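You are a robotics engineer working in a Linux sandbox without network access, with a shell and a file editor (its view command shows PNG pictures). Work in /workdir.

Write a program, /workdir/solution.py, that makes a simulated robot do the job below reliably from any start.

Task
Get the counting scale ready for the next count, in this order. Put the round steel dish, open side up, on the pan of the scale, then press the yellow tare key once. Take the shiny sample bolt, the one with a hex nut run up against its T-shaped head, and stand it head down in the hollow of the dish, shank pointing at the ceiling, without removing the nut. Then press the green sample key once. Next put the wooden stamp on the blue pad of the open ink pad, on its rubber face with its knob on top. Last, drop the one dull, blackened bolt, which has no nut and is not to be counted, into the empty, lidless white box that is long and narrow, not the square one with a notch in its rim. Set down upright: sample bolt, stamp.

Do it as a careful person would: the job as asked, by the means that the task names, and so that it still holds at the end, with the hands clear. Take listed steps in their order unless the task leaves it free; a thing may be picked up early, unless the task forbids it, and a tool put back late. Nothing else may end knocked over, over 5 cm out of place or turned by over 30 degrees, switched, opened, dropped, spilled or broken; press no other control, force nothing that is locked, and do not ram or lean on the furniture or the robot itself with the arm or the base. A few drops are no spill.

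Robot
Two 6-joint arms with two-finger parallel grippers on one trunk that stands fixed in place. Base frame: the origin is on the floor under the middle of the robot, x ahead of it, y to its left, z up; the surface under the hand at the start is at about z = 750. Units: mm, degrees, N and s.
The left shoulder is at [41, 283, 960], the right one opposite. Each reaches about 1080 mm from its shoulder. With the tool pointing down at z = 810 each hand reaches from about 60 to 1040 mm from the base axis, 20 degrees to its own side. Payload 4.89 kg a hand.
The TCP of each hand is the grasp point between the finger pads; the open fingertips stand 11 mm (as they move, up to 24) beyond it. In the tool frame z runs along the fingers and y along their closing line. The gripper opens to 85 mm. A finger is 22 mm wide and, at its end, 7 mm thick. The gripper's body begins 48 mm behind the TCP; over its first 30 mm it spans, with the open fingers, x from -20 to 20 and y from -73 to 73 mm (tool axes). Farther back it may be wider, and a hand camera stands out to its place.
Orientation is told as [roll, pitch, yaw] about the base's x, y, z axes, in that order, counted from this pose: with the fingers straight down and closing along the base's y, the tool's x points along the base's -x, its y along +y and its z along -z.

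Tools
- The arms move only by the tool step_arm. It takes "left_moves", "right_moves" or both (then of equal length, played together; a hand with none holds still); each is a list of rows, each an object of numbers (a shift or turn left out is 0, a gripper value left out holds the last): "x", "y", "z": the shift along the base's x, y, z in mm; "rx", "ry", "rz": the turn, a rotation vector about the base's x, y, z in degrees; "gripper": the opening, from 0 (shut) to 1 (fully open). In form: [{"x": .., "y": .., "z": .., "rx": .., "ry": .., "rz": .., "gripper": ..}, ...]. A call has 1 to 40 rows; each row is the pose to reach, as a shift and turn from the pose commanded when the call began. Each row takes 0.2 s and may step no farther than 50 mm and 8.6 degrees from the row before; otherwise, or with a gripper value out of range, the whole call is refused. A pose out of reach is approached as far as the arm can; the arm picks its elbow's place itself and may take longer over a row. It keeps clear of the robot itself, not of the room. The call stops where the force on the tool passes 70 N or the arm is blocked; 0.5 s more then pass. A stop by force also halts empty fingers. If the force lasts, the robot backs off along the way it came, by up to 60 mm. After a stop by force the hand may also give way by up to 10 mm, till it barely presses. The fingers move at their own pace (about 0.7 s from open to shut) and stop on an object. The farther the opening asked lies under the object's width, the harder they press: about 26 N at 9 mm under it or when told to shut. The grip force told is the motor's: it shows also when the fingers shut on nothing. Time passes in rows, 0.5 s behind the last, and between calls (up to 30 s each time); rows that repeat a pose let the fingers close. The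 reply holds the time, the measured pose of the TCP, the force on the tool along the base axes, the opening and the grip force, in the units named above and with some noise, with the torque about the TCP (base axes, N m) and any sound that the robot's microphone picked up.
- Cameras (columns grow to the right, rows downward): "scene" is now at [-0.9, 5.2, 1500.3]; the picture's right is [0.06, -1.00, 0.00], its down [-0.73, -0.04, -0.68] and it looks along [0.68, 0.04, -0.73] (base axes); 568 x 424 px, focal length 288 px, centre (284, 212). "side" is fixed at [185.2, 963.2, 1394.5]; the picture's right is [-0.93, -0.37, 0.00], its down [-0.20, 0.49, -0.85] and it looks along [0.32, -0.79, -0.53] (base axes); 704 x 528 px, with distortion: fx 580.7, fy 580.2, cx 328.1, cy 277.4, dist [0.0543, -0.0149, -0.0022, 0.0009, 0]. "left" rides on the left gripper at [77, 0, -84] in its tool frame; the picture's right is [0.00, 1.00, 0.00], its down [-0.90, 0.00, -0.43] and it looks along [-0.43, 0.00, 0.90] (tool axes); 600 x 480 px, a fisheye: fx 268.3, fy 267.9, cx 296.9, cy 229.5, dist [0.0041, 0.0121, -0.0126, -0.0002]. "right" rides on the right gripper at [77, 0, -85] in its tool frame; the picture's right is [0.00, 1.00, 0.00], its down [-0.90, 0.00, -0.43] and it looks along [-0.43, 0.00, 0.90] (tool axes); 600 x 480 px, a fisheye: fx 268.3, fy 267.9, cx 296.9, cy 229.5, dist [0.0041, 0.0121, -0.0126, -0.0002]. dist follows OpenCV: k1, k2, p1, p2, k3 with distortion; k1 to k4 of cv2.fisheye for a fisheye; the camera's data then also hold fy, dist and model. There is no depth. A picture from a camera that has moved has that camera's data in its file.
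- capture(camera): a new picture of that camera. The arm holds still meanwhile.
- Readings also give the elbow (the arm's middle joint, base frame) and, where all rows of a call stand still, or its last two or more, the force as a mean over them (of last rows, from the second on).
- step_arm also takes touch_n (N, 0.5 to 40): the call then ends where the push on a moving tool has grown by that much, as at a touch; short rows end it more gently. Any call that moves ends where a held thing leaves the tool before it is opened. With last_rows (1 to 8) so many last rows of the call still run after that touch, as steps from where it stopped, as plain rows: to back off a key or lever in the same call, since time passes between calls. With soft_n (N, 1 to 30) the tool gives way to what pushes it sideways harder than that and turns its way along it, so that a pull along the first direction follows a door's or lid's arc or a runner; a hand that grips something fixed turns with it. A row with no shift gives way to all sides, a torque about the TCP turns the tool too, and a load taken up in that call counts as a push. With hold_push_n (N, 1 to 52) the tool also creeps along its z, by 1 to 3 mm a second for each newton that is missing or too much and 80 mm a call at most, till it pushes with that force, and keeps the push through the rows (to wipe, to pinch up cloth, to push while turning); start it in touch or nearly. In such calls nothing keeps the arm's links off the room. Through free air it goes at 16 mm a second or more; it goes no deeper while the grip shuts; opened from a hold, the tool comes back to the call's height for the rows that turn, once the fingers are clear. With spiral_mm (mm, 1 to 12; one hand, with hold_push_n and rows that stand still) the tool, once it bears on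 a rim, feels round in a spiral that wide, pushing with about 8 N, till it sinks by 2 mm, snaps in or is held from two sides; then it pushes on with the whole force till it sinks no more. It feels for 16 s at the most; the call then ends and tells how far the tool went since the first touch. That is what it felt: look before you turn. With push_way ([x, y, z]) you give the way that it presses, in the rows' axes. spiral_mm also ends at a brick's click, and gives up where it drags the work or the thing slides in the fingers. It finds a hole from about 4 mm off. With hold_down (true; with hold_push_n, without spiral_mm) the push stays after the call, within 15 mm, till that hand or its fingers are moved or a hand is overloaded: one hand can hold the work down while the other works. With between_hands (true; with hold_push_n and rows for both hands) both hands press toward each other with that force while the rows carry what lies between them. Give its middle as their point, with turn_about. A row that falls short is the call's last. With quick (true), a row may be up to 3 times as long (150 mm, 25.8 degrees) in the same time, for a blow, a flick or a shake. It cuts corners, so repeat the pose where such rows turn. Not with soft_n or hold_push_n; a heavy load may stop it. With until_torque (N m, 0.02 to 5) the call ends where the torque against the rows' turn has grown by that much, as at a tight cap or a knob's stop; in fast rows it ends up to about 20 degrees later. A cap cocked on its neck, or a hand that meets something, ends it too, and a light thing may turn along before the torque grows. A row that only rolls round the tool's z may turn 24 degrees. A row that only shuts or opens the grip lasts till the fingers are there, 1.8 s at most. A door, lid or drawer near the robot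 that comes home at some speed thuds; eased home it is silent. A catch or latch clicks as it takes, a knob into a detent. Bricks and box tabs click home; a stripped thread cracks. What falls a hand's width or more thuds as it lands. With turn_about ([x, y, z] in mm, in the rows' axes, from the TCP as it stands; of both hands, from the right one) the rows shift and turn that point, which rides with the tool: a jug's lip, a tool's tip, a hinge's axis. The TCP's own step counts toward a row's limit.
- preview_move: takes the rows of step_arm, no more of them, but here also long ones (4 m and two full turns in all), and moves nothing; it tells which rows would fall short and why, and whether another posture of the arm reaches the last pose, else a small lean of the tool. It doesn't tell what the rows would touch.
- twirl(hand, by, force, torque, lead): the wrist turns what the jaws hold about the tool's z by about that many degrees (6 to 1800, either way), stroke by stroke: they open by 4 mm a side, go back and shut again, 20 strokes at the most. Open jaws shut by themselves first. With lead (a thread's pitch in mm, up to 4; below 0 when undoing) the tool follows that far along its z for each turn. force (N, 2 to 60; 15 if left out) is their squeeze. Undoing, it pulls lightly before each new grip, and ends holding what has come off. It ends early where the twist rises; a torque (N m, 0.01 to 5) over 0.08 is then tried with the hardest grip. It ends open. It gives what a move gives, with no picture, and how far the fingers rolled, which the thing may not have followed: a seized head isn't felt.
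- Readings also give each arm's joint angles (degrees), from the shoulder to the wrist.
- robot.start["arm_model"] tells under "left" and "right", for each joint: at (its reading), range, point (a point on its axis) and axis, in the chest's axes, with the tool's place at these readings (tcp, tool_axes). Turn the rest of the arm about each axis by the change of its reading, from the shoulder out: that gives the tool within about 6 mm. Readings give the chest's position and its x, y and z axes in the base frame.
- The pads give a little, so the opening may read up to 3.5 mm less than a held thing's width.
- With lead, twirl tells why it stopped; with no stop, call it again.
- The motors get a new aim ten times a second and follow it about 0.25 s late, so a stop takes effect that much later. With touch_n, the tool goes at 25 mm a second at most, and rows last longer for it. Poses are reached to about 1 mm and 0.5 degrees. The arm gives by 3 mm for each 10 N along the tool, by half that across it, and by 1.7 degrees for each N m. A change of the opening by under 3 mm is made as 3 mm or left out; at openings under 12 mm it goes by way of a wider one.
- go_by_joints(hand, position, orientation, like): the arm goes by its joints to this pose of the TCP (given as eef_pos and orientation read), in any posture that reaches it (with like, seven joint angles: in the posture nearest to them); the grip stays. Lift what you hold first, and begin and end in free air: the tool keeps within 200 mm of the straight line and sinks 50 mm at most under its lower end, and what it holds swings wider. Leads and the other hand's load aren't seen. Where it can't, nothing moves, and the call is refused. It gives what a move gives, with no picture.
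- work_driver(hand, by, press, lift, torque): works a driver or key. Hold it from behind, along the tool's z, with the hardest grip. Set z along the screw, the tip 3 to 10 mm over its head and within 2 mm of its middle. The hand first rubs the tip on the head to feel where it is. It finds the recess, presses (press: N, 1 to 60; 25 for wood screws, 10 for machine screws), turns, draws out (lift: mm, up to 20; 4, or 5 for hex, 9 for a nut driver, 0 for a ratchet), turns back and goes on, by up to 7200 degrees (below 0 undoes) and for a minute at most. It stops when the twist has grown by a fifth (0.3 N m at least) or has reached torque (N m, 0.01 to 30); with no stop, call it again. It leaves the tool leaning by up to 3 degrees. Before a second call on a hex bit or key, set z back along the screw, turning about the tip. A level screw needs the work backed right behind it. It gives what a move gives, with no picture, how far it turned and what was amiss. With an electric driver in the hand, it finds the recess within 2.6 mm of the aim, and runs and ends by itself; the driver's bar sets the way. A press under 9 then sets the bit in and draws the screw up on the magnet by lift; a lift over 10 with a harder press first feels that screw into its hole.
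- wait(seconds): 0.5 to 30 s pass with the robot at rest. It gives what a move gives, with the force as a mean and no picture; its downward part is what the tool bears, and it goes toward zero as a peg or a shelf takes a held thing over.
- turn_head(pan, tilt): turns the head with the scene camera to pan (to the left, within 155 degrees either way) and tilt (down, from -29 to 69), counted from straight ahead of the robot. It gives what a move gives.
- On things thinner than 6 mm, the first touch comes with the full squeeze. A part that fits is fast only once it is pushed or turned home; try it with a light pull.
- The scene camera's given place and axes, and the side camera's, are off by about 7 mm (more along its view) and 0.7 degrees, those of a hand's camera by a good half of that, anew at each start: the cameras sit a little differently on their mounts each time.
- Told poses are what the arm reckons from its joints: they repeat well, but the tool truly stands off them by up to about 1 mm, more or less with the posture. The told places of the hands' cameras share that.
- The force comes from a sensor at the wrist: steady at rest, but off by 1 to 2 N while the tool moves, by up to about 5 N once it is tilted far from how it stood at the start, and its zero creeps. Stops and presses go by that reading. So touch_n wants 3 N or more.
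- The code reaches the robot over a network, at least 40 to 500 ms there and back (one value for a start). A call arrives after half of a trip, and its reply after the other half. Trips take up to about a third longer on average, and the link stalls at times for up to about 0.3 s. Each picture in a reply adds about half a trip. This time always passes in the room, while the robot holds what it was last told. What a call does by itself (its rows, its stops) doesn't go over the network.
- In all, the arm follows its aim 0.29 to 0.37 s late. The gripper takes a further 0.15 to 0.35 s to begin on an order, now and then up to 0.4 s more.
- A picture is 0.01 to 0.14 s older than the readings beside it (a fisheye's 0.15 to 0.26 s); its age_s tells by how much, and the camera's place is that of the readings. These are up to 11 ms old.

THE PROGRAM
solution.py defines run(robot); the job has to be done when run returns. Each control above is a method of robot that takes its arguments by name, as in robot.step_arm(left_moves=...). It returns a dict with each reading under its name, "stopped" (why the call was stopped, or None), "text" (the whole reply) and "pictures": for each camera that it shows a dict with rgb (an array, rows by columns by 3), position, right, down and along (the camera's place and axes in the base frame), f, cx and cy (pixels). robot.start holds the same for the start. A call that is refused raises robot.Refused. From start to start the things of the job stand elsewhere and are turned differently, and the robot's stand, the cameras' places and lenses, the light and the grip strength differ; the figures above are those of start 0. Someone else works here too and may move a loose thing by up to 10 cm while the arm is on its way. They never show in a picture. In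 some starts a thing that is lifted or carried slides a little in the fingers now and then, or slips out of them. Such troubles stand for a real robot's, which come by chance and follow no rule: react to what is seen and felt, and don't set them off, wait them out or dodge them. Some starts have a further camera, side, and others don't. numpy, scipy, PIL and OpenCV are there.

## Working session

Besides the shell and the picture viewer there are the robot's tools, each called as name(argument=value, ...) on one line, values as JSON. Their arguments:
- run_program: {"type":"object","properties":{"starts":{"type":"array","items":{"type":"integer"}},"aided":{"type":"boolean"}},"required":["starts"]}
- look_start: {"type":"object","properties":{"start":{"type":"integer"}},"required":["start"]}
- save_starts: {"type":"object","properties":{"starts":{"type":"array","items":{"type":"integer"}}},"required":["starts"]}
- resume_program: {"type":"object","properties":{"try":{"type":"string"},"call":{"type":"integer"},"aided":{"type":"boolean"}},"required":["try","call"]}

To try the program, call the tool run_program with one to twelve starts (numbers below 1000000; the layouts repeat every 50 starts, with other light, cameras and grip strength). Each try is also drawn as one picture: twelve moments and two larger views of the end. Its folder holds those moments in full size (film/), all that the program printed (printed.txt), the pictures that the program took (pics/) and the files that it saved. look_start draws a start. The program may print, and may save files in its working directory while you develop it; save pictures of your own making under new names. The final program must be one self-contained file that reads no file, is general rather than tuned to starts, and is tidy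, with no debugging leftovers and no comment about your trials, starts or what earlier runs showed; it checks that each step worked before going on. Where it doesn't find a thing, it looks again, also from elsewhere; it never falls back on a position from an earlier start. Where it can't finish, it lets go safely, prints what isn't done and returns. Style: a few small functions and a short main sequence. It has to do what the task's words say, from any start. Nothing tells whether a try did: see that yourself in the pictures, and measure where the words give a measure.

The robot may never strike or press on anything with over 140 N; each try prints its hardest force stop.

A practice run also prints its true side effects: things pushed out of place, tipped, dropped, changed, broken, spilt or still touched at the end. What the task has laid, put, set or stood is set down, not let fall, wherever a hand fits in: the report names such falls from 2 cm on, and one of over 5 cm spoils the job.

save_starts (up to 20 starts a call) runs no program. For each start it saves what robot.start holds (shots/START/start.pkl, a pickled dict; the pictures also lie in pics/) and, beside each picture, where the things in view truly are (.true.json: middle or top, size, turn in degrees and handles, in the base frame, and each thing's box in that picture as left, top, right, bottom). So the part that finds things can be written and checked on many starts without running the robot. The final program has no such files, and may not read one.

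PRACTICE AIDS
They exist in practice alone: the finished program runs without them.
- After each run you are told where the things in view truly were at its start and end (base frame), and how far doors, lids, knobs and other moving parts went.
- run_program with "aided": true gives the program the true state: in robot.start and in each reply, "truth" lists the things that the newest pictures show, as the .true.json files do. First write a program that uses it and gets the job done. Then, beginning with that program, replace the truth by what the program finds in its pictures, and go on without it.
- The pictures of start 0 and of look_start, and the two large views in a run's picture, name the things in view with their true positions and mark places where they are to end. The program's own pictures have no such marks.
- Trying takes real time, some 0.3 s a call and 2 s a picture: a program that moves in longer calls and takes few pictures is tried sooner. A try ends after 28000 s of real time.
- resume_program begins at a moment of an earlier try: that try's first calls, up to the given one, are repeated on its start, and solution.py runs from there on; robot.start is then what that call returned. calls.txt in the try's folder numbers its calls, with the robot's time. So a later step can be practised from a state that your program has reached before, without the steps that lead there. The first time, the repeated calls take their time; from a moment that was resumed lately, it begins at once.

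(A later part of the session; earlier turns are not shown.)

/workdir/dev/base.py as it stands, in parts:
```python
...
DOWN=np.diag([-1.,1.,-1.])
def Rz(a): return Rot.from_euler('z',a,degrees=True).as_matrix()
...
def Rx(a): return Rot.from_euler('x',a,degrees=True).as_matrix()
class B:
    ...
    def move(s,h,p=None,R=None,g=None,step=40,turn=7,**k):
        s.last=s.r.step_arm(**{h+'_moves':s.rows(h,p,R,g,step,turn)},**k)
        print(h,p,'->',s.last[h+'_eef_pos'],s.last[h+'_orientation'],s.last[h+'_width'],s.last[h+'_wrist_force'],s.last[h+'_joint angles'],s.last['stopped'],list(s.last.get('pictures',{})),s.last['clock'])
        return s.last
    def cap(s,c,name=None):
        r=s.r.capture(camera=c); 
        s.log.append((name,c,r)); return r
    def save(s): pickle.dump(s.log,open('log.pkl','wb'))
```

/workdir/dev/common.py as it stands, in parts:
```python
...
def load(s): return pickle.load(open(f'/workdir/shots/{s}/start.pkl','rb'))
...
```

View /workdir/dev/m0.png

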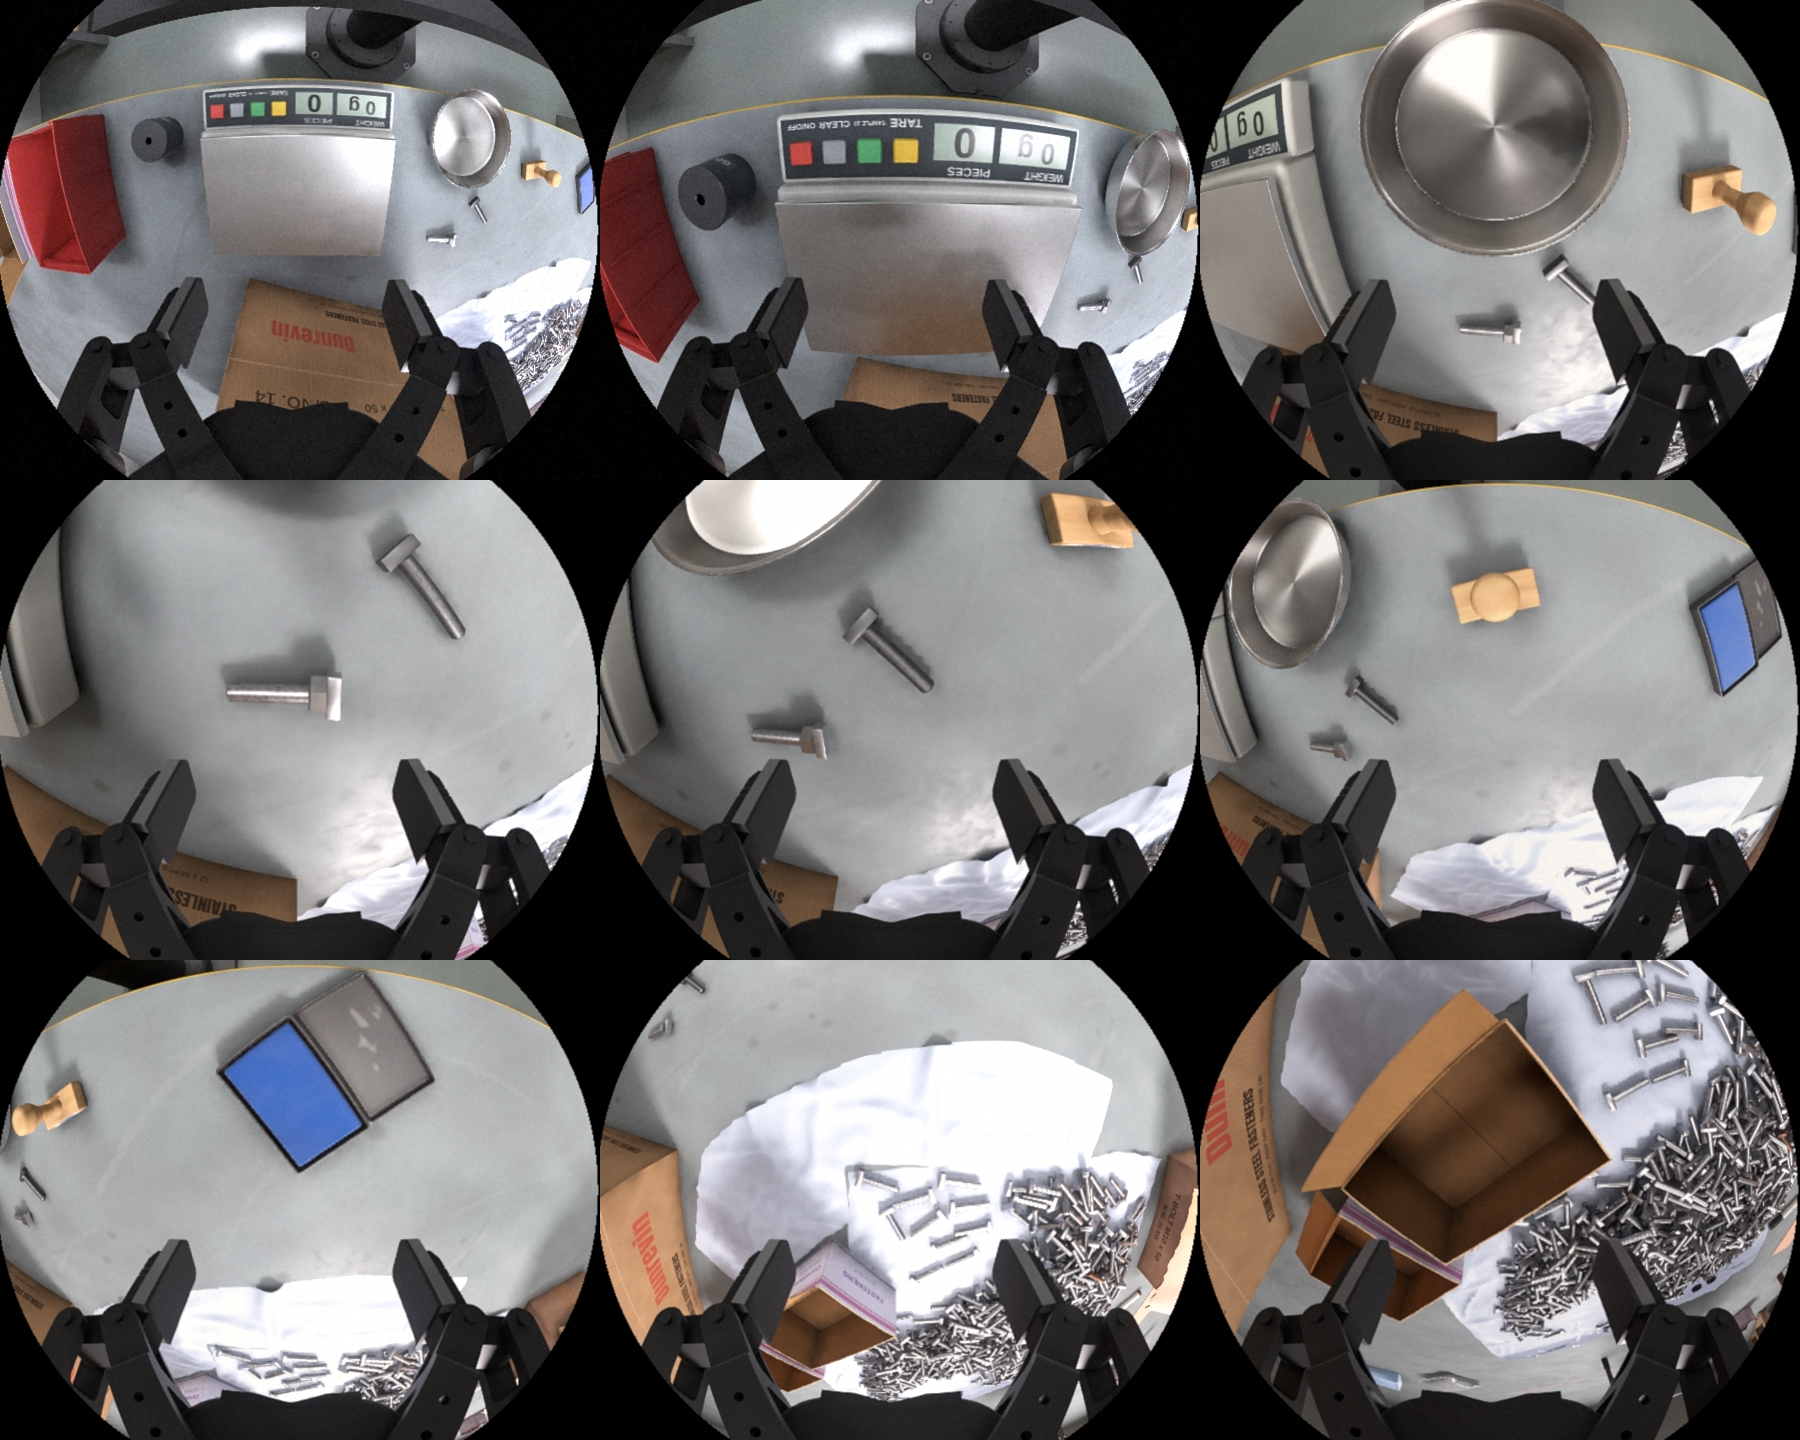

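```bash
cd /workdir/dev; cat > cam.py <<'E'
import numpy as np, cv2
class View:
    def __init__(s,p):
        s.rgb=p['rgb']; s.pos=np.array(p['position'],float)
        R=np.array([p['right'],p['down'],p['along']],float).T
        u,_,vt=np.linalg.svd(R); s.R=u@vt
        s.fx=p['f']; s.fy=p.get('fy',p['f']); s.cx=p['cx']; s.cy=p['cy']
        s.model=p.get('model'); s.k=np.array(p.get('dist',[0,0,0,0,0]),float)
    def project(s,P):
        q=(np.asarray(P,float)-s.pos)@s.R
        x,y,z=q[...,0],q[...,1],q[...,2]
        if s.model=='fisheye':
            r=np.hypot(x,y)+1e-9; t=np.arctan2(r,z); t2=t*t; k=s.k
            d=t*(1+t2*(k[0]+t2*(k[1]+t2*(k[2]+t2*k[3]))))/r
            u,v=x*d,y*d
        else:
            x=x/z;y=y/z;r2=x*x+y*y;k=s.k
            d=1+r2*(k[0]+r2*(k[1]+r2*k[4]))
            u=x*d+2*k[2]*x*y+k[3]*(r2+2*x*x); v=y*d+k[2]*(r2+2*y*y)+2*k[3]*x*y
        return np.stack([s.fx*u+s.cx,s.fy*v+s.cy],-1)
    def rays(s,uv):
        uv=np.asarray(uv,float); x=(uv[...,0]-s.cx)/s.fx; y=(uv[...,1]-s.cy)/s.fy
        if s.model=='fisheye':
            d=np.hypot(x,y)+1e-9; t=d.copy(); k=s.k
            for _ in range(8):
                t2=t*t; t=d/(1+t2*(k[0]+t2*(k[1]+t2*(k[2]+t2*k[3]))))
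            q=np.stack([x/d*np.sin(t),y/d*np.sin(t),np.cos(t)],-1)
        else:
            q=np.stack([x,y,np.ones_like(x)],-1); q/=np.linalg.norm(q,axis=-1,keepdims=True)
        return q@s.R.T
    def on_plane(s,uv,z):
        d=s.rays(uv); return s.pos+d*((z-s.pos[2])/d[...,2])[...,None]
    def ortho(s,c,half,z,res):
        hx,hy=(half,half) if np.isscalar(half) else half
        xs=c[0]+np.arange(hx,-hx,-res); ys=c[1]+np.arange(hy,-hy,-res)
        X,Y=np.meshgrid(xs,ys,indexing='ij')
        uv=s.project(np.stack([X,Y,np.full_like(X,z)],-1)).astype(np.float32)
        return cv2.remap(s.rgb,uv[...,0],uv[...,1],cv2.INTER_CUBIC)
def grid(im,px):
    im=im.copy(); h,w=im.shape[:2]
    for k in range(-30,31):
        cv2.line(im,(int(w/2+k*px),0),(int(w/2+k*px),6 if k else h),(0,255,255),1)
        cv2.line(im,(0,int(h/2+k*px)),(6 if k else w,int(h/2+k*px)),(0,255,255),1)
    return im
def sheet(ims,n,path):
    h=max(i.shape[0] for i in ims); w=max(i.shape[1] for i in ims)
    ims=[np.pad(i if i.ndim==3 else np.dstack([i]*3),((0,h-i.shape[0]),(0,w-i.shape[1]),(0,0))) for i in ims]
    while len(ims)%n: ims.append(ims[0]*0)
    cv2.imwrite(path,np.vstack([np.hstack(ims[i:i+n]) for i in range(0,len(ims),n)])[:,:,::-1])
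E
python3 - <<'E'
import pickle
from cam import *
L=pickle.load(open('/workdir/runs/003_start0/log.pkl','rb'))
V=[View(r['pictures'][c]) for n,c,r in L]
ims=[grid(V[2].ortho((341,7),100,792,.5),20),grid(V[2].ortho((341,7),100,764,.5),20),grid(V[1].ortho((321,-300),100,792,.5),20),
grid(V[3].ortho((520,2),40,757,.2),50),grid(V[4].ortho((466,73),40,755,.2),50),grid(V[8].ortho((987,226),200,850,1),10)]
sheet(ims,3,'m0.png')
E
```

```text
(no output)
```

View /workdir/dev/m0.png

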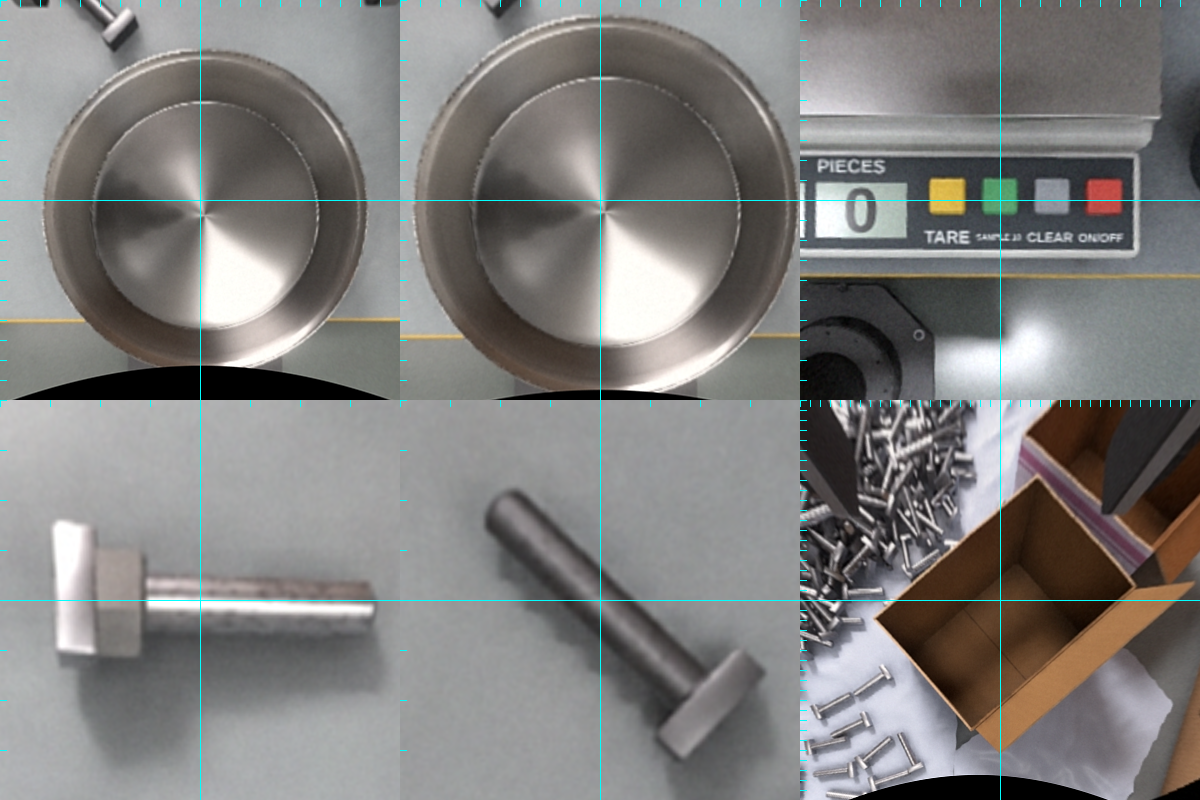

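```bash
cd /workdir; cat dev/base.py > solution.py; cat >> solution.py <<'E'
def run(robot):
    b=B(robot)
    b.move('right',[450,-100,1000],DOWN,g=0.1)
    b.move('left',[450,330,1000],DOWN)
    b.move('left',[450,150,1080],Rx(-60)@Rz(-90)@DOWN); b.cap('left')
    b.move('right',None,Rz(90)@DOWN,g=0.1); b.cap('left')
    b.move('right',None,None,g=0.45); b.cap('left')
    b.move('right',[450,-250,1100],DOWN)
    b.move('left',[341,200,950],Rx(-40)@Rz(-90)@DOWN); 
    b.move('left',[300,110,830],Rx(-40)@Rz(-90)@DOWN); b.cap('left')
    b.move('left',[341,200,950],Rx(-40)@Rz(-90)@DOWN); 
    b.move('left',[341,330,950],DOWN); 
    b.move('right',[400,-30,950],Rx(40)@Rz(90)@DOWN); 
    b.move('right',[440,110,840],Rx(40)@Rz(90)@DOWN); b.cap('right'); b.cap('side')
    b.save()
E
```

```text
(no output)
```

run_program(starts=[0])

```text
start 0: the program ran to its end; ended at 34 s after 18 calls; force stops 0; side effects: none; picture: runs/004_start0/film.png
truly, at the start (base frame, mm): steel parts dish middle [341.0, 7.0, 771.0], turned -87.0 degrees; scale pan top [435.0, -250.0, 812.0], turned -90.0 degrees; tare key middle [321.0, -274.0, 789.0], slid to -0.0 (shut 0.0, open 2.0); sample bolt middle [520.0, 2.0, 757.0], turned 90.0 degrees; dish top [341.0, 7.0, 764.0], turned -87.0 degrees; sample key middle [321.0, -300.0, 789.0], slid to -0.0 (shut 0.0, open 2.0); rubber stamp middle [374.0, 190.0, 789.0], turned 103.0 degrees; ink pad top [390.0, 431.0, 764.0], turned 36.0 degrees; blackened t-bolt middle [466.0, 73.0, 755.0], turned 46.0 degrees; oblong lidless box middle [987.0, 226.0, 800.0], turned -139.0 degrees; shipping carton near flap middle [742.0, -190.0, 1113.0], turned to -0.0 degrees (shut 0.0, open 150.0); shipping carton right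 flap middle [858.0, -324.0, 1119.0], turned to -0.0 degrees (shut 0.0, open 150.0); shipping carton left flap middle [915.0, -149.0, 1119.0], turned to -0.0 degrees (shut 0.0, open 150.0); shipping carton middle [886.0, -237.0, 933.0], turned -108.0 degrees; scale pan middle [435.0, -250.0, 808.0], turned -90.0 degrees; counting scale middle [405.0, -250.0, 777.0], turned -90.0 degrees
truly, at the end (base frame, mm): steel parts dish middle [341.0, 7.0, 771.0], turned -87.0 degrees; scale pan top [435.0, -250.0, 812.0], turned -90.0 degrees; tare key middle [321.0, -274.0, 789.0], slid to -0.0 (shut 0.0, open 2.0); sample bolt middle [520.0, 2.0, 757.0], turned 90.0 degrees; dish top [341.0, 7.0, 764.0], turned -87.0 degrees; sample key middle [321.0, -300.0, 789.0], slid to -0.0 (shut 0.0, open 2.0); rubber stamp middle [374.0, 190.0, 789.0], turned 103.0 degrees; ink pad top [390.0, 431.0, 764.0], turned 36.0 degrees; blackened t-bolt middle [466.0, 73.0, 755.0], turned 46.0 degrees; oblong lidless box middle [987.0, 226.0, 800.0], turned -139.0 degrees; hex nut middle [520.0, 19.0, 759.0], turned 90.0 degrees; ink pad middle [369.0, 460.0, 758.0], turned 36.0 degrees; scale pan middle [435.0, -250.0, 808.0], turned -90.0 degrees; counting scale middle [405.0, -250.0, 777.0], turned -90.0 degrees; free end of the plastic sheet middle [754.0, 289.0, 752.0], its own corners [[609.0, 662.0, 750.0], [707.0, 83.0, 751.0], [981.0, 34.0, 750.0], [748.0, 642.0, 751.0]], 100% lying open; t-bolt middle [773.0, 328.0, 755.0], turned 70.0 degrees
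truly, parts that move: tare key slides from 0 (shut) to 2 (open) mm: -0 at the start, -0 to -0 on the way, -0 at the end; sample key slides from 0 (shut) to 2 (open) mm: -0 at the start, -0 to -0 on the way, -0 at the end; shipping carton near flap turns from 0 (shut) to 150 (open) degrees: -0 at the start, -0 to -0 on the way, -0 at the end; shipping carton right flap turns from 0 (shut) to 150 (open) degrees: -0 at the start, -0 to -0 on the way, -0 at the end; shipping carton left flap turns from 0 (shut) to 150 (open) degrees: -0 at the start, -0 to -0 on the way, -0 at the end; clear key slides from 0 (shut) to 2 (open) mm: -0 at the start, -0 to -0 on the way, -0 at the end; power key slides from 0 (shut) to 2 (open) mm: -0 at the start, -0 to -0 on the way, -0 at the end
right [450, -100, 1000] -> [450.5, -99.9, 1000.2] [-0.1, 0.0, 0.0] 9.2 [-0.4, 0.4, 0.3] [24.0, 2.9, 0.0, 108.3, 111.2, 90.1, 24.1] None [] 2.0
left [450, 330, 1000] -> [450.1, 330.3, 1000.1] [-0.2, -0.1, 0.0] 85.3 [0.1, 0.4, 0.6] [-6.7, -12.5, 0.0, 122.4, 109.9, 89.8, -6.7] None [] 4.0
left [450, 150, 1080] -> [449.4, 149.4, 1080.1] [0.3, -59.8, -90.2] 85.3 [-4.1, -2.1, -1.3] [-10.9, -12.2, 0.0, 123.6, 93.6, 31.9, -110.9] None [] 7.9
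right None -> [450.9, -99.8, 1000.4] [0.1, 0.1, 90.1] 9.2 [-0.6, -0.4, 0.7] [24.0, 3.0, 0.0, 108.2, 111.1, 90.0, -66.1] None [] 11.9
right None -> [450.9, -99.8, 1000.4] [0.1, 0.1, 90.0] 37.9 [-0.7, -0.4, 0.5] [24.0, 3.0, 0.0, 108.2, 111.1, 90.0, -66.0] None [] 13.9
right [450, -250, 1100] -> [448.8, -250.4, 1099.6] [0.1, -0.4, -0.2] 37.9 [-0.6, 0.8, 0.9] [5.2, -12.2, 0.0, 107.2, 95.5, 90.0, 5.3] None [] 17.8
left [341, 200, 950] -> [341.4, 200.4, 949.9] [-0.1, -40.0, -89.6] 85.3 [-3.2, -1.4, -0.4] [-14.9, -26.4, 0.0, 144.4, 106.0, 51.5, -108.8] None [] 19.7
left [300, 110, 830] -> [299.1, 109.7, 830.4] [0.3, -39.7, -90.6] 85.3 [-3.1, -0.8, -0.8] [5.1, 4.8, 0.0, 157.8, 166.7, 50.5, -84.0] None [] 21.4
left [341, 200, 950] -> [341.5, 200.3, 949.4] [-0.2, -40.5, -89.8] 85.3 [-3.5, -1.7, -1.8] [-15.1, -26.1, 0.0, 144.4, 105.7, 51.2, -109.5] None [] 23.4
left [341, 330, 950] -> [341.1, 330.2, 950.1] [0.2, 0.1, 0.0] 85.3 [-0.6, 0.4, 0.1] [-9.1, -28.3, 0.0, 139.5, 111.1, 90.2, -9.0] None [] 27.1
right [400, -30, 950] -> [400.2, -29.9, 950.2] [-0.1, -39.7, 90.0] 37.9 [2.4, -2.3, 1.1] [15.8, 1.4, 0.0, 132.3, 146.5, 52.1, -69.8] None [] 30.8
right [440, 110, 840] -> [440.4, 110.0, 839.6] [-0.2, -39.9, 90.3] 37.9 [2.4, -2.6, 0.2] [30.0, 31.5, 0.0, 117.4, 171.6, 56.2, -53.2] None [] 32.7
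```

```bash
cd /workdir/dev; cat > pics.py <<'E'
import cv2,glob,numpy as np,sys,os
d=glob.glob(f'/workdir/runs/{sys.argv[1]}*')[0]
n=int(sys.argv[2]); w=int(sys.argv[3]); sel=sys.argv[4:]
fs=sorted(f for f in glob.glob(d+'/pics/*.png') if not os.path.basename(f).startswith('000'))
if sel: fs=[f for f in fs if any(int(os.path.basename(f).split('_')[0])==int(s) for s in sel)]
ims=[]
for f in fs:
    im=cv2.resize(cv2.imread(f),(w,w*4//5),interpolation=cv2.INTER_AREA); cv2.putText(im,os.path.basename(f)[:-4],(3,14),0,0.5,(0,255,255),1); ims.append(im)
while len(ims)%n: ims.append(ims[0]*0)
cv2.imwrite('/workdir/dev/m0.png',np.vstack([np.hstack(ims[i:i+n]) for i in range(0,len(ims),n)]))
E
python3 pics.py 004 3 600
```

```text
(no output)
```

View /workdir/dev/m0.png

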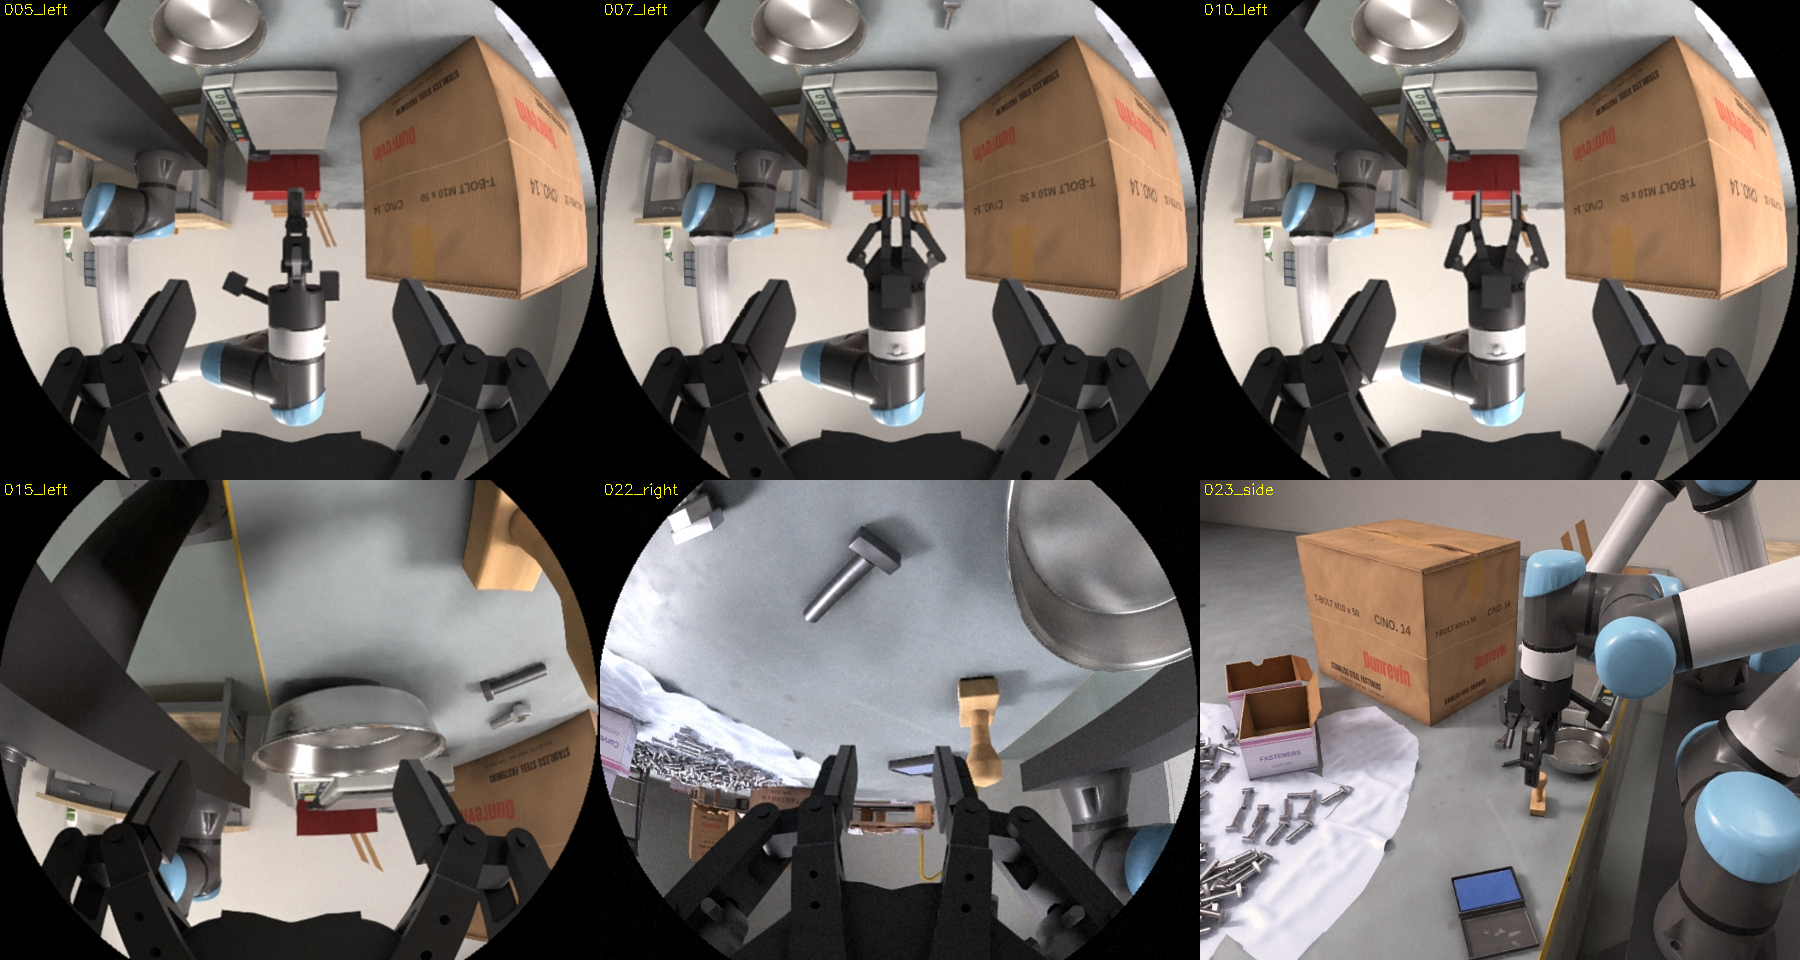

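View /workdir/runs/004_start0/film.png

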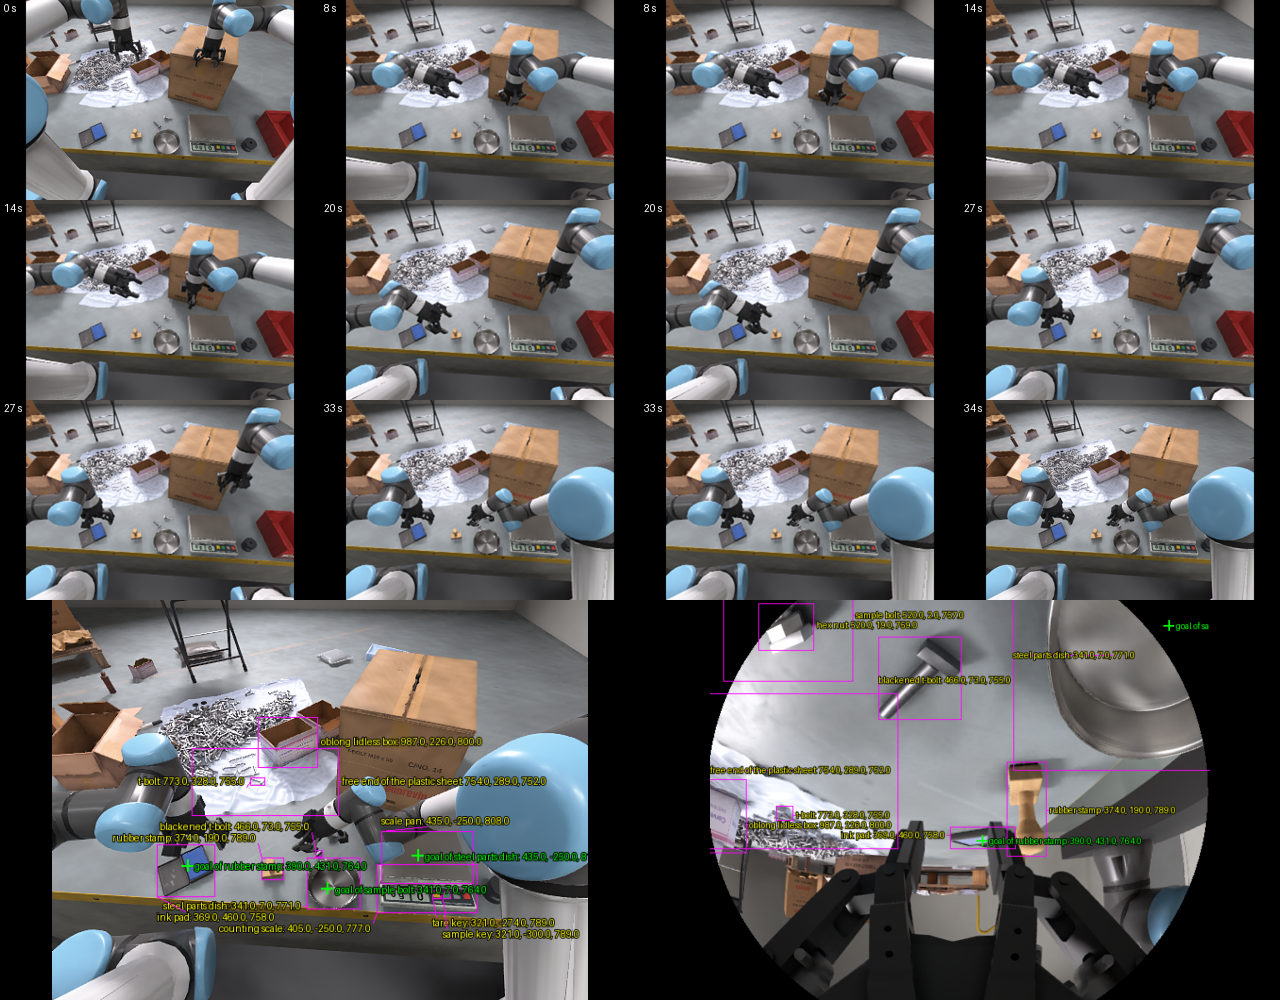

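```bash
cd /workdir/dev; python3 - <<'E'
import pickle
from cam import *
L=pickle.load(open('/workdir/runs/004_start0/log.pkl','rb'))
V=[View(r['pictures'][c]) for n,c,r in L]
def plane(v,o,ex,ey,hx,hy,res):
    a=np.arange(-hx,hx,res); b=np.arange(-hy,hy,res)
    P=np.array(o)+a[None,:,None]*np.array(ex)+b[:,None,None]*np.array(ey)
    uv=v.project(P).astype(np.float32); return cv2.remap(v.rgb,uv[...,0],uv[...,1],cv2.INTER_CUBIC)
for v in V[:4]: v.pos=v.pos+v.R[:,2]*11
ims=[grid(plane(V[i],(450.7,-100,1100),(1,0,0),(0,0,-1),130,220,.6),10/.6) for i in range(3)]
ims.append(grid(plane(V[3],(341,7,771),(0.93,-.37,0),(0,0,-1),100,60,.45),10/.45))
ims[3]=np.vstack([ims[3],grid(plane(V[4],(374,190,789),(0.97,.23,0),(0,0,-1),100,60,.45),10/.45)])
sheet(ims,4,'m0.png')
E
```

```text
(no output)
```

View /workdir/dev/m0.png

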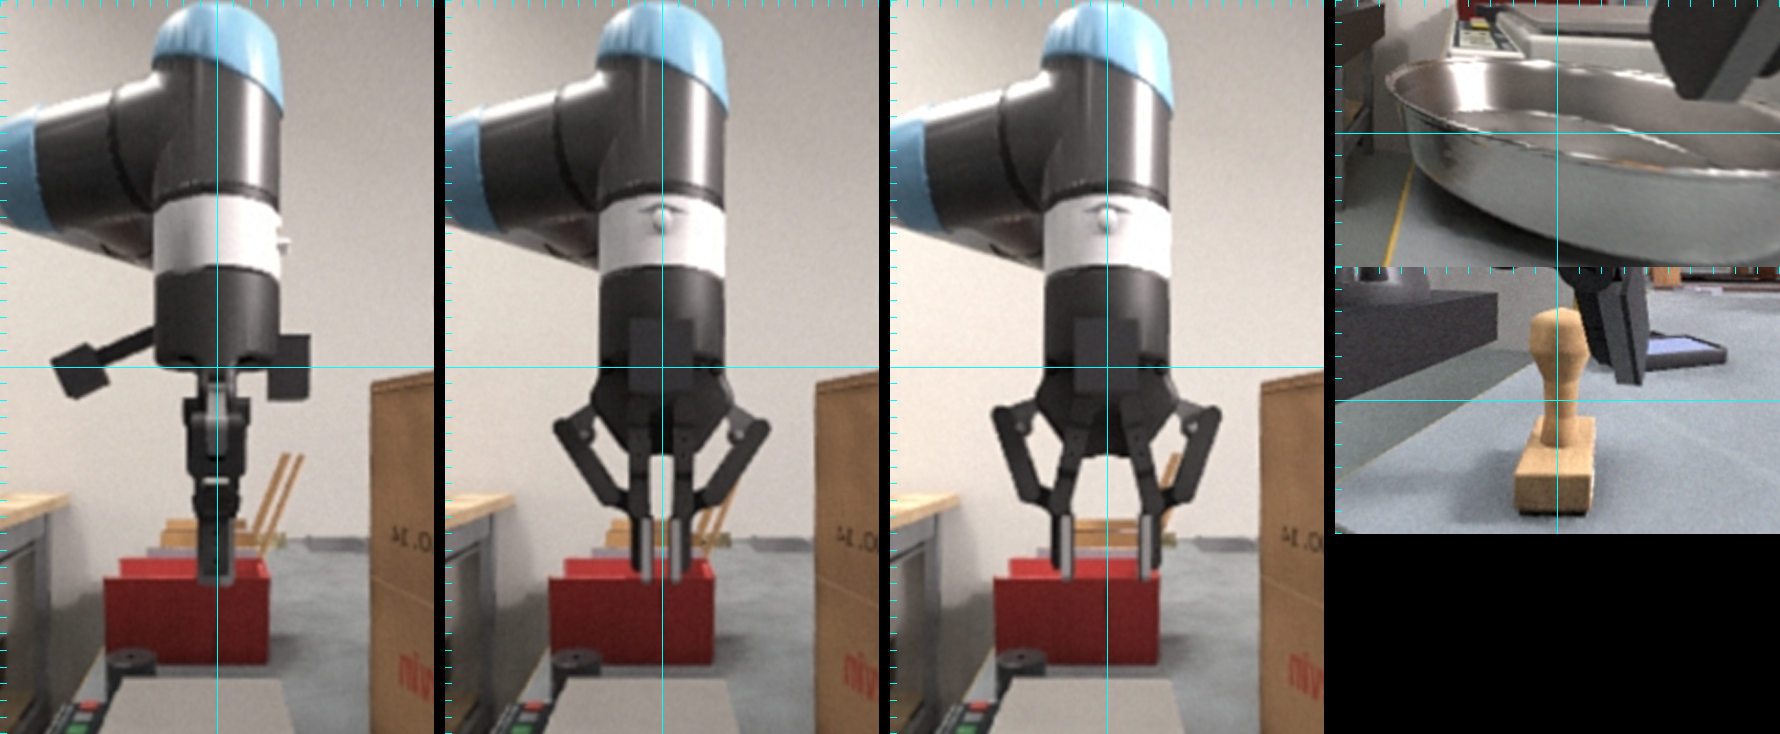

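```bash
cd /workdir; cat dev/base.py > solution.py; cat >> solution.py <<'E'
def run(robot):
    b=B(robot); L='left'
    T={}
    def upd(r):
        for t in r.get('truth',[]): T[t['name']+(' top' if 'top' in t else '')]=t
    def show(*ns):
        upd(b.cap('scene')); upd(b.cap('left'))
        for n in ns: print('   T',n,{k:v for k,v in T[n].items() if k in('centre','yaw','tilt','foot_top_z','now')})
    def grip(g):
        b.last=robot.step_arm(left_moves=[{'gripper':g}]); print('grip',b.last['left_width'],b.last['left_finger_force'],b.last['left_wrist_force'])
    def wait():
        b.last=robot.wait(seconds=1); print('wait',b.last['left_wrist_force'],b.last['left_ft_torque'],b.last['left_width'])
    upd(robot.start); print(type(robot.start['truth']))
    b.move('right',[380,-600,1150],DOWN)
    d=np.array(T['steel parts dish']['centre']); pan=np.array(T['scale pan top']['top'])
    R=Rx(-18)@DOWN; z=R[:,2]
    g=np.array([d[0],d[1]+73,792])-1*z
    b.move(L,g-z*60+[0,0,60],R,g=0.35); b.move(L,g-z*60,R); wait(); show()
    b.move(L,g,R,step=5,touch_n=5); grip(0)
    b.move(L,g+[0,0,110],R,step=15); wait(); show('steel parts dish')
    p=np.array([pan[0],pan[1]+73,854])-z
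    b.move(L,p+[0,0,48],R,step=25); wait(); show('steel parts dish')
    b.move(L,p+[0,0,10],R,step=10)
    print(b.move(L,p+[0,0,-8],R,step=2,touch_n=3)['text']); wait(); show('steel parts dish')
    grip(0.35); b.move(L,p-z*60,R,step=15); show('steel parts dish')
    k=np.array(T['tare key']['handles'][0])
    b.move(L,k+[0,0,130],DOWN,g=0); show('tare key')
    b.move(L,k+[0,0,32],DOWN)
    for i in range(12):
        b.move(L,None,None) if 0 else None
        b.last=robot.step_arm(left_moves=[{'z':-1.5},{'z':-1.5},{'z':-1.5}])
        r=b.cap('left'); upd(r)
        print(b.last['left_eef_pos'],b.last['left_wrist_force'],T['tare key']['now'],[l for l in b.last['text'].split('\n') if 'sound' in l or 'click' in l or 'beep' in l])
        if b.last['left_wrist_force'][2]>20: break
    b.move(L,k+[0,0,130],DOWN); show('tare key')
    b.save()
E
```

```text
(no output)
```

run_program(starts=[0], aided=true)

```text
start 0: the program ran to its end; ended at 66 s after 56 calls; force stops 0; side effects: none; picture: runs/005_start0/film.png
truly, at the start (base frame, mm): steel parts dish middle [341.0, 7.0, 771.0], turned -87.0 degrees; scale pan top [435.0, -250.0, 812.0], turned -90.0 degrees; tare key middle [321.0, -274.0, 789.0], slid to -0.0 (shut 0.0, open 2.0); sample bolt middle [520.0, 2.0, 757.0], turned 90.0 degrees; dish top [341.0, 7.0, 764.0], turned -87.0 degrees; sample key middle [321.0, -300.0, 789.0], slid to -0.0 (shut 0.0, open 2.0); rubber stamp middle [374.0, 190.0, 789.0], turned 103.0 degrees; ink pad top [390.0, 431.0, 764.0], turned 36.0 degrees; blackened t-bolt middle [466.0, 73.0, 755.0], turned 46.0 degrees; oblong lidless box middle [987.0, 226.0, 800.0], turned -139.0 degrees; shipping carton near flap middle [742.0, -190.0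, 1113.0], turned to -0.0 degrees (shut 0.0, open 150.0); shipping carton right flap middle [858.0, -324.0, 1119.0], turned to -0.0 degrees (shut 0.0, open 150.0); shipping carton left flap middle [915.0, -149.0, 1119.0], turned to -0.0 degrees (shut 0.0, open 150.0); shipping carton middle [886.0, -237.0, 933.0], turned -108.0 degrees; scale pan middle [435.0, -250.0, 808.0], turned -90.0 degrees; counting scale middle [405.0, -250.0, 777.0], turned -90.0 degrees
truly, at the end (base frame, mm): steel parts dish middle [437.0, -248.0, 833.0], turned -86.0 degrees; scale pan top [435.0, -250.0, 812.0], turned -90.0 degrees; tare key middle [321.0, -274.0, 789.0], slid to -0.0 (shut 0.0, open 2.0); sample bolt middle [520.0, 2.0, 757.0], turned 90.0 degrees; dish top [437.0, -248.0, 826.0], turned -86.0 degrees; sample key middle [321.0, -300.0, 789.0], slid to -0.0 (shut 0.0, open 2.0); rubber stamp middle [374.0, 190.0, 789.0], turned 103.0 degrees; ink pad top [390.0, 431.0, 764.0], turned 36.0 degrees; blackened t-bolt middle [466.0, 73.0, 755.0], turned 46.0 degrees; oblong lidless box middle [987.0, 226.0, 800.0], turned -139.0 degrees; clear key middle [321.0, -327.0, 789.0], slid to -0.0 (shut 0.0, open 2.0); scale pan middle [435.0, -250.0, 808.0], turned -90.0 degrees; power key middle [321.0, -353.0, 789.0], slid to -0.0 (shut 0.0, open 2.0); counting scale middle [405.0, -250.0, 777.0], turned -90.0 degrees; bore gauge middle [350.0, -450.0, 778.0], turned -90.0 degrees; part-filled box left dust flap middle [426.0, -789.0, 865.0], turned to 120.0 degrees (shut 0.0, open 120.0)
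truly, parts that move: tare key slides from 0 (shut) to 2 (open) mm: -0 at the start, -0 to -0 on the way, -0 at the end; sample key slides from 0 (shut) to 2 (open) mm: -0 at the start, -0 to -0 on the way, -0 at the end; shipping carton near flap turns from 0 (shut) to 150 (open) degrees: -0 at the start, -0 to -0 on the way, -0 at the end; shipping carton right flap turns from 0 (shut) to 150 (open) degrees: -0 at the start, -0 to -0 on the way, -0 at the end; shipping carton left flap turns from 0 (shut) to 150 (open) degrees: -0 at the start, -0 to -0 on the way, -0 at the end; part-filled box left dust flap turns from 0 (shut) to 120 (open) degrees: 120 at the start, 120 to 120 on the way, 120 at the end; part-filled box lid turns from 0 (shut) to 112 (open) degrees: 112 at the start, 112 to 112 on the way, 112 at the end; power key slides from 0 (shut) to 2 (open) mm: -0 at the start, -0 to -0 on the way, -0 at the end
left_orientation: [-18.3, 0.0, 0.0]
left_wrist_force: [-0.9, 0.0, -2.3]
left_ft_torque: [0.16, -0.18, 0.04]
left_width: 4.8
left_finger_force: 23.8
left_joint angles: [42.1, 32.5, 0.0, 97.3, 142.3, 76.5, 43.6]
left_elbow: [225.1, 261.2, 1318.1]
right_eef_pos: [380.3, -599.6, 1149.7]
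right_orientation: [0.0, 0.0, 0.0]
right_wrist_force: [-1.2, 0.1, 0.4]
right_ft_torque: [-0.02, -0.17, 0.01]
right_width: 85.3
right_finger_force: 0.0
right_joint angles: [-50.7, -20.5, 0.0, 105.5, 85.1, 90.0, -50.7]
right_elbow: [-29.0, -301.0, 1358.1]
left joints allow a turn about the tool's z of: [220.0, -130.0]
chest position: [0.0, -0.1, 960.0]
chest axes: [[1.0, 0.0, 0.0], [0.0, 1.0, 0.0], [0.0, 0.0, 1.0]]
head pan, tilt: [3.5, 47.0]
stopped in row 6 (left hand): the force on the tool changed by as much as was asked; the commanded pose now lies on the row's line, as far along as the tool got
wait [-1.2, -0.8, -2.0] [0.18, -0.2, 0.03] 4.8
   T steel parts dish {'centre': [437.0, -249.0, 835.0], 'yaw': -86.0, 'tilt': 2, 'foot_top_z': [811.0, 858.0]}
grip 30.0 0.1 [-1.8, -0.2, -0.2]
left [ 435.         -158.14996334  912.01444749] -> [434.5, -158.3, 912.8] [-17.8, 0.0, 0.0] 30.0 [-1.3, -0.4, -1.1] [41.1, 26.5, 0.0, 97.2, 135.6, 76.7, 42.5] None [] 35.8
   T steel parts dish {'centre': [437.0, -248.0, 833.0], 'yaw': -86.0, 'tilt': 0, 'foot_top_z': [812.0, 854.0]}
left [ 321. -274.  922.] -> [326.5, -268.1, 921.1] [-0.8, 0.2, 0.1] 0.0 [0.5, 0.9, 0.1] [58.2, 37.0, 0.0, 73.6, 111.2, 89.4, 58.3] None [] 38.6
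   T tare key {'centre': [321.0, -274.0, 789.0], 'now': -0.0}
left [ 321. -274.  824.] -> [326.8, -267.8, 918.9] [-0.9, 0.2, 0.1] 0.0 [0.0, 0.6, 0.6] [58.1, 37.0, 0.0, 73.8, 111.5, 89.3, 58.2] None [] 40.6
[326.8, -268.0, 917.8] [-0.4, 0.6, 0.2] -0.0 []
[326.8, -268.0, 917.8] [-0.1, 0.5, 0.4] -0.0 []
[326.8, -268.0, 917.8] [-0.4, 0.8, 0.3] -0.0 []
[326.8, -268.0, 917.8] [-0.1, 0.6, 0.2] -0.0 []
[326.8, -268.0, 917.8] [-0.2, 0.3, 0.3] -0.0 []
[326.7, -268.0, 917.8] [-0.3, 0.6, 0.1] -0.0 []
[326.8, -268.0, 917.8] [-0.4, 0.3, 0.3] -0.0 []
[326.8, -268.0, 917.8] [-0.3, 0.3, 0.1] -0.0 []
[326.8, -268.0, 917.8] [-0.2, 0.7, 0.3] -0.0 []
[326.8, -268.0, 917.8] [-0.3, 0.8, 0.4] -0.0 []
[326.8, -268.0, 917.8] [-0.2, 0.3, 0.1] -0.0 []
[326.8, -268.0, 917.8] [-0.3, 0.5, 0.2] -0.0 []
left [ 321. -274.  922.] -> [326.8, -268.0, 917.8] [-0.9, 0.2, 0.1] 0.0 [-0.2, 0.5, 0.3] [58.1, 37.1, 0.0, 73.9, 111.7, 89.3, 58.2] None [] 65.2
   T tare key {'centre': [321.0, -274.0, 789.0], 'now': -0.0}
```

```bash
cd /workdir/dev; head -16 ../runs/005_start0/printed.txt | cut -c1-260; ls ../runs/005_start0/pics/*.png | xargs -n1 basename | tr '\n' ' '; python3 - <<'E'
import pickle
from cam import *
L=pickle.load(open('/workdir/runs/005_start0/log.pkl','rb'))
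ims=[cv2.resize(r['pictures'][c]['rgb'],(600,480)) for n,c,r in L]
sheet([ims[i] for i in (1,3,7,9,10,11)],3,'m0.png')
E
```

```text
<class 'list'>
right [380, -600, 1150] -> [379.9, -600.2, 1149.7] [0.1, 0.0, 0.0] 85.3 [0.0, 0.2, 0.6] [-50.9, -20.5, 0.0, 105.6, 85.0, 89.9, -50.9] None [] 3.5
left [341.          98.85003666 910.01444749] -> [340.3, 99.5, 909.8] [-18.0, -0.2, 0.1] 30.0 [-0.9, -0.1, -0.1] [20.3, -6.9, 0.0, 137.2, 136.9, 73.3, 21.3] None [] 6.2
left [341.          98.85003666 850.01444749] -> [341.1, 98.2, 850.3] [-17.9, 0.1, 0.0] 30.0 [-1.7, -0.4, 0.0] [20.4, 2.4, 0.0, 141.1, 149.8, 73.2, 21.3] None [] 7.5
wait [-1.4, 0.0, -0.5] [-0.02, -0.24, 0.03] 30.0
left [341.          80.30901699 792.95105652] -> [341.7, 80.9, 792.7] [-17.9, 0.1, 0.0] 30.0 [-1.9, -0.5, -0.8] [22.9, 14.8, 0.0, 141.9, 163.8, 73.6, 24.0] None [] 13.7
grip 4.8 23.9 [-1.9, -2.5, 2.4]
left [341.          80.30901699 902.95105652] -> [340.5, 80.0, 903.0] [-17.3, 0.0, -0.1] 5.2 [-1.5, 0.0, -4.0] [23.5, -3.6, 0.0, 135.6, 139.0, 74.1, 24.3] None [] 17.9
wait [-1.5, 0.0, -3.8] [0.17, -0.22, 0.02] 5.2
   T steel parts dish {'centre': [342.0, 8.0, 876.0], 'yaw': -86.0, 'tilt': 3, 'foot_top_z': [851.0, 902.0]}
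left [ 435.         -176.69098301  902.95105652] -> [435.0, -176.4, 902.2] [-18.2, 0.1, 0.0] 5.2 [-1.4, 0.2, -3.7] [42.2, 29.0, 0.0, 95.2, 136.7, 76.6, 43.6] None [] 23.5
wait [-1.6, 0.1, -3.7] [0.17, -0.23, 0.02] 5.2
   T steel parts dish {'centre': [437.0, -248.0, 877.0], 'yaw': -86.0, 'tilt': 2, 'foot_top_z': [853.0, 901.0]}
left [ 435.         -176.69098301  864.95105652] -> [435.3, -176.6, 865.6] [-18.2, 0.0, 0.0] 5.2 [-2.1, -0.2, -3.3] [42.2, 32.0, 0.0, 96.9, 141.4, 76.6, 43.6] None [] 27.9
left [ 435.         -176.69098301  846.95105652] -> [435.6, -176.4, 859.3] [-18.3, 0.0, 0.0] 4.8 [-0.9, 0.0, -2.3] [42.1, 32.5, 0.0, 97.3, 142.3, 76.5, 43.6] stopped in row 6 (left hand): the force on the tool changed by as much as was asked; the commanded pos
clock: 29.8
000_left.png 000_right.png 000_scene.png 000_side.png 006_scene.png 007_left.png 013_scene.png 014_left.png 018_scene.png 019_left.png 024_scene.png 025_left.png 028_scene.png 029_left.png 031_scene.png 032_left.png 035_left.png 038_left.png 040_left.png 042_left.png 045_left.png 047_left.png 049_left.png 052_left.png 054_left.png 056_left.png 059_left.png 061_left.png 063_scene.png 064_left.png 
```

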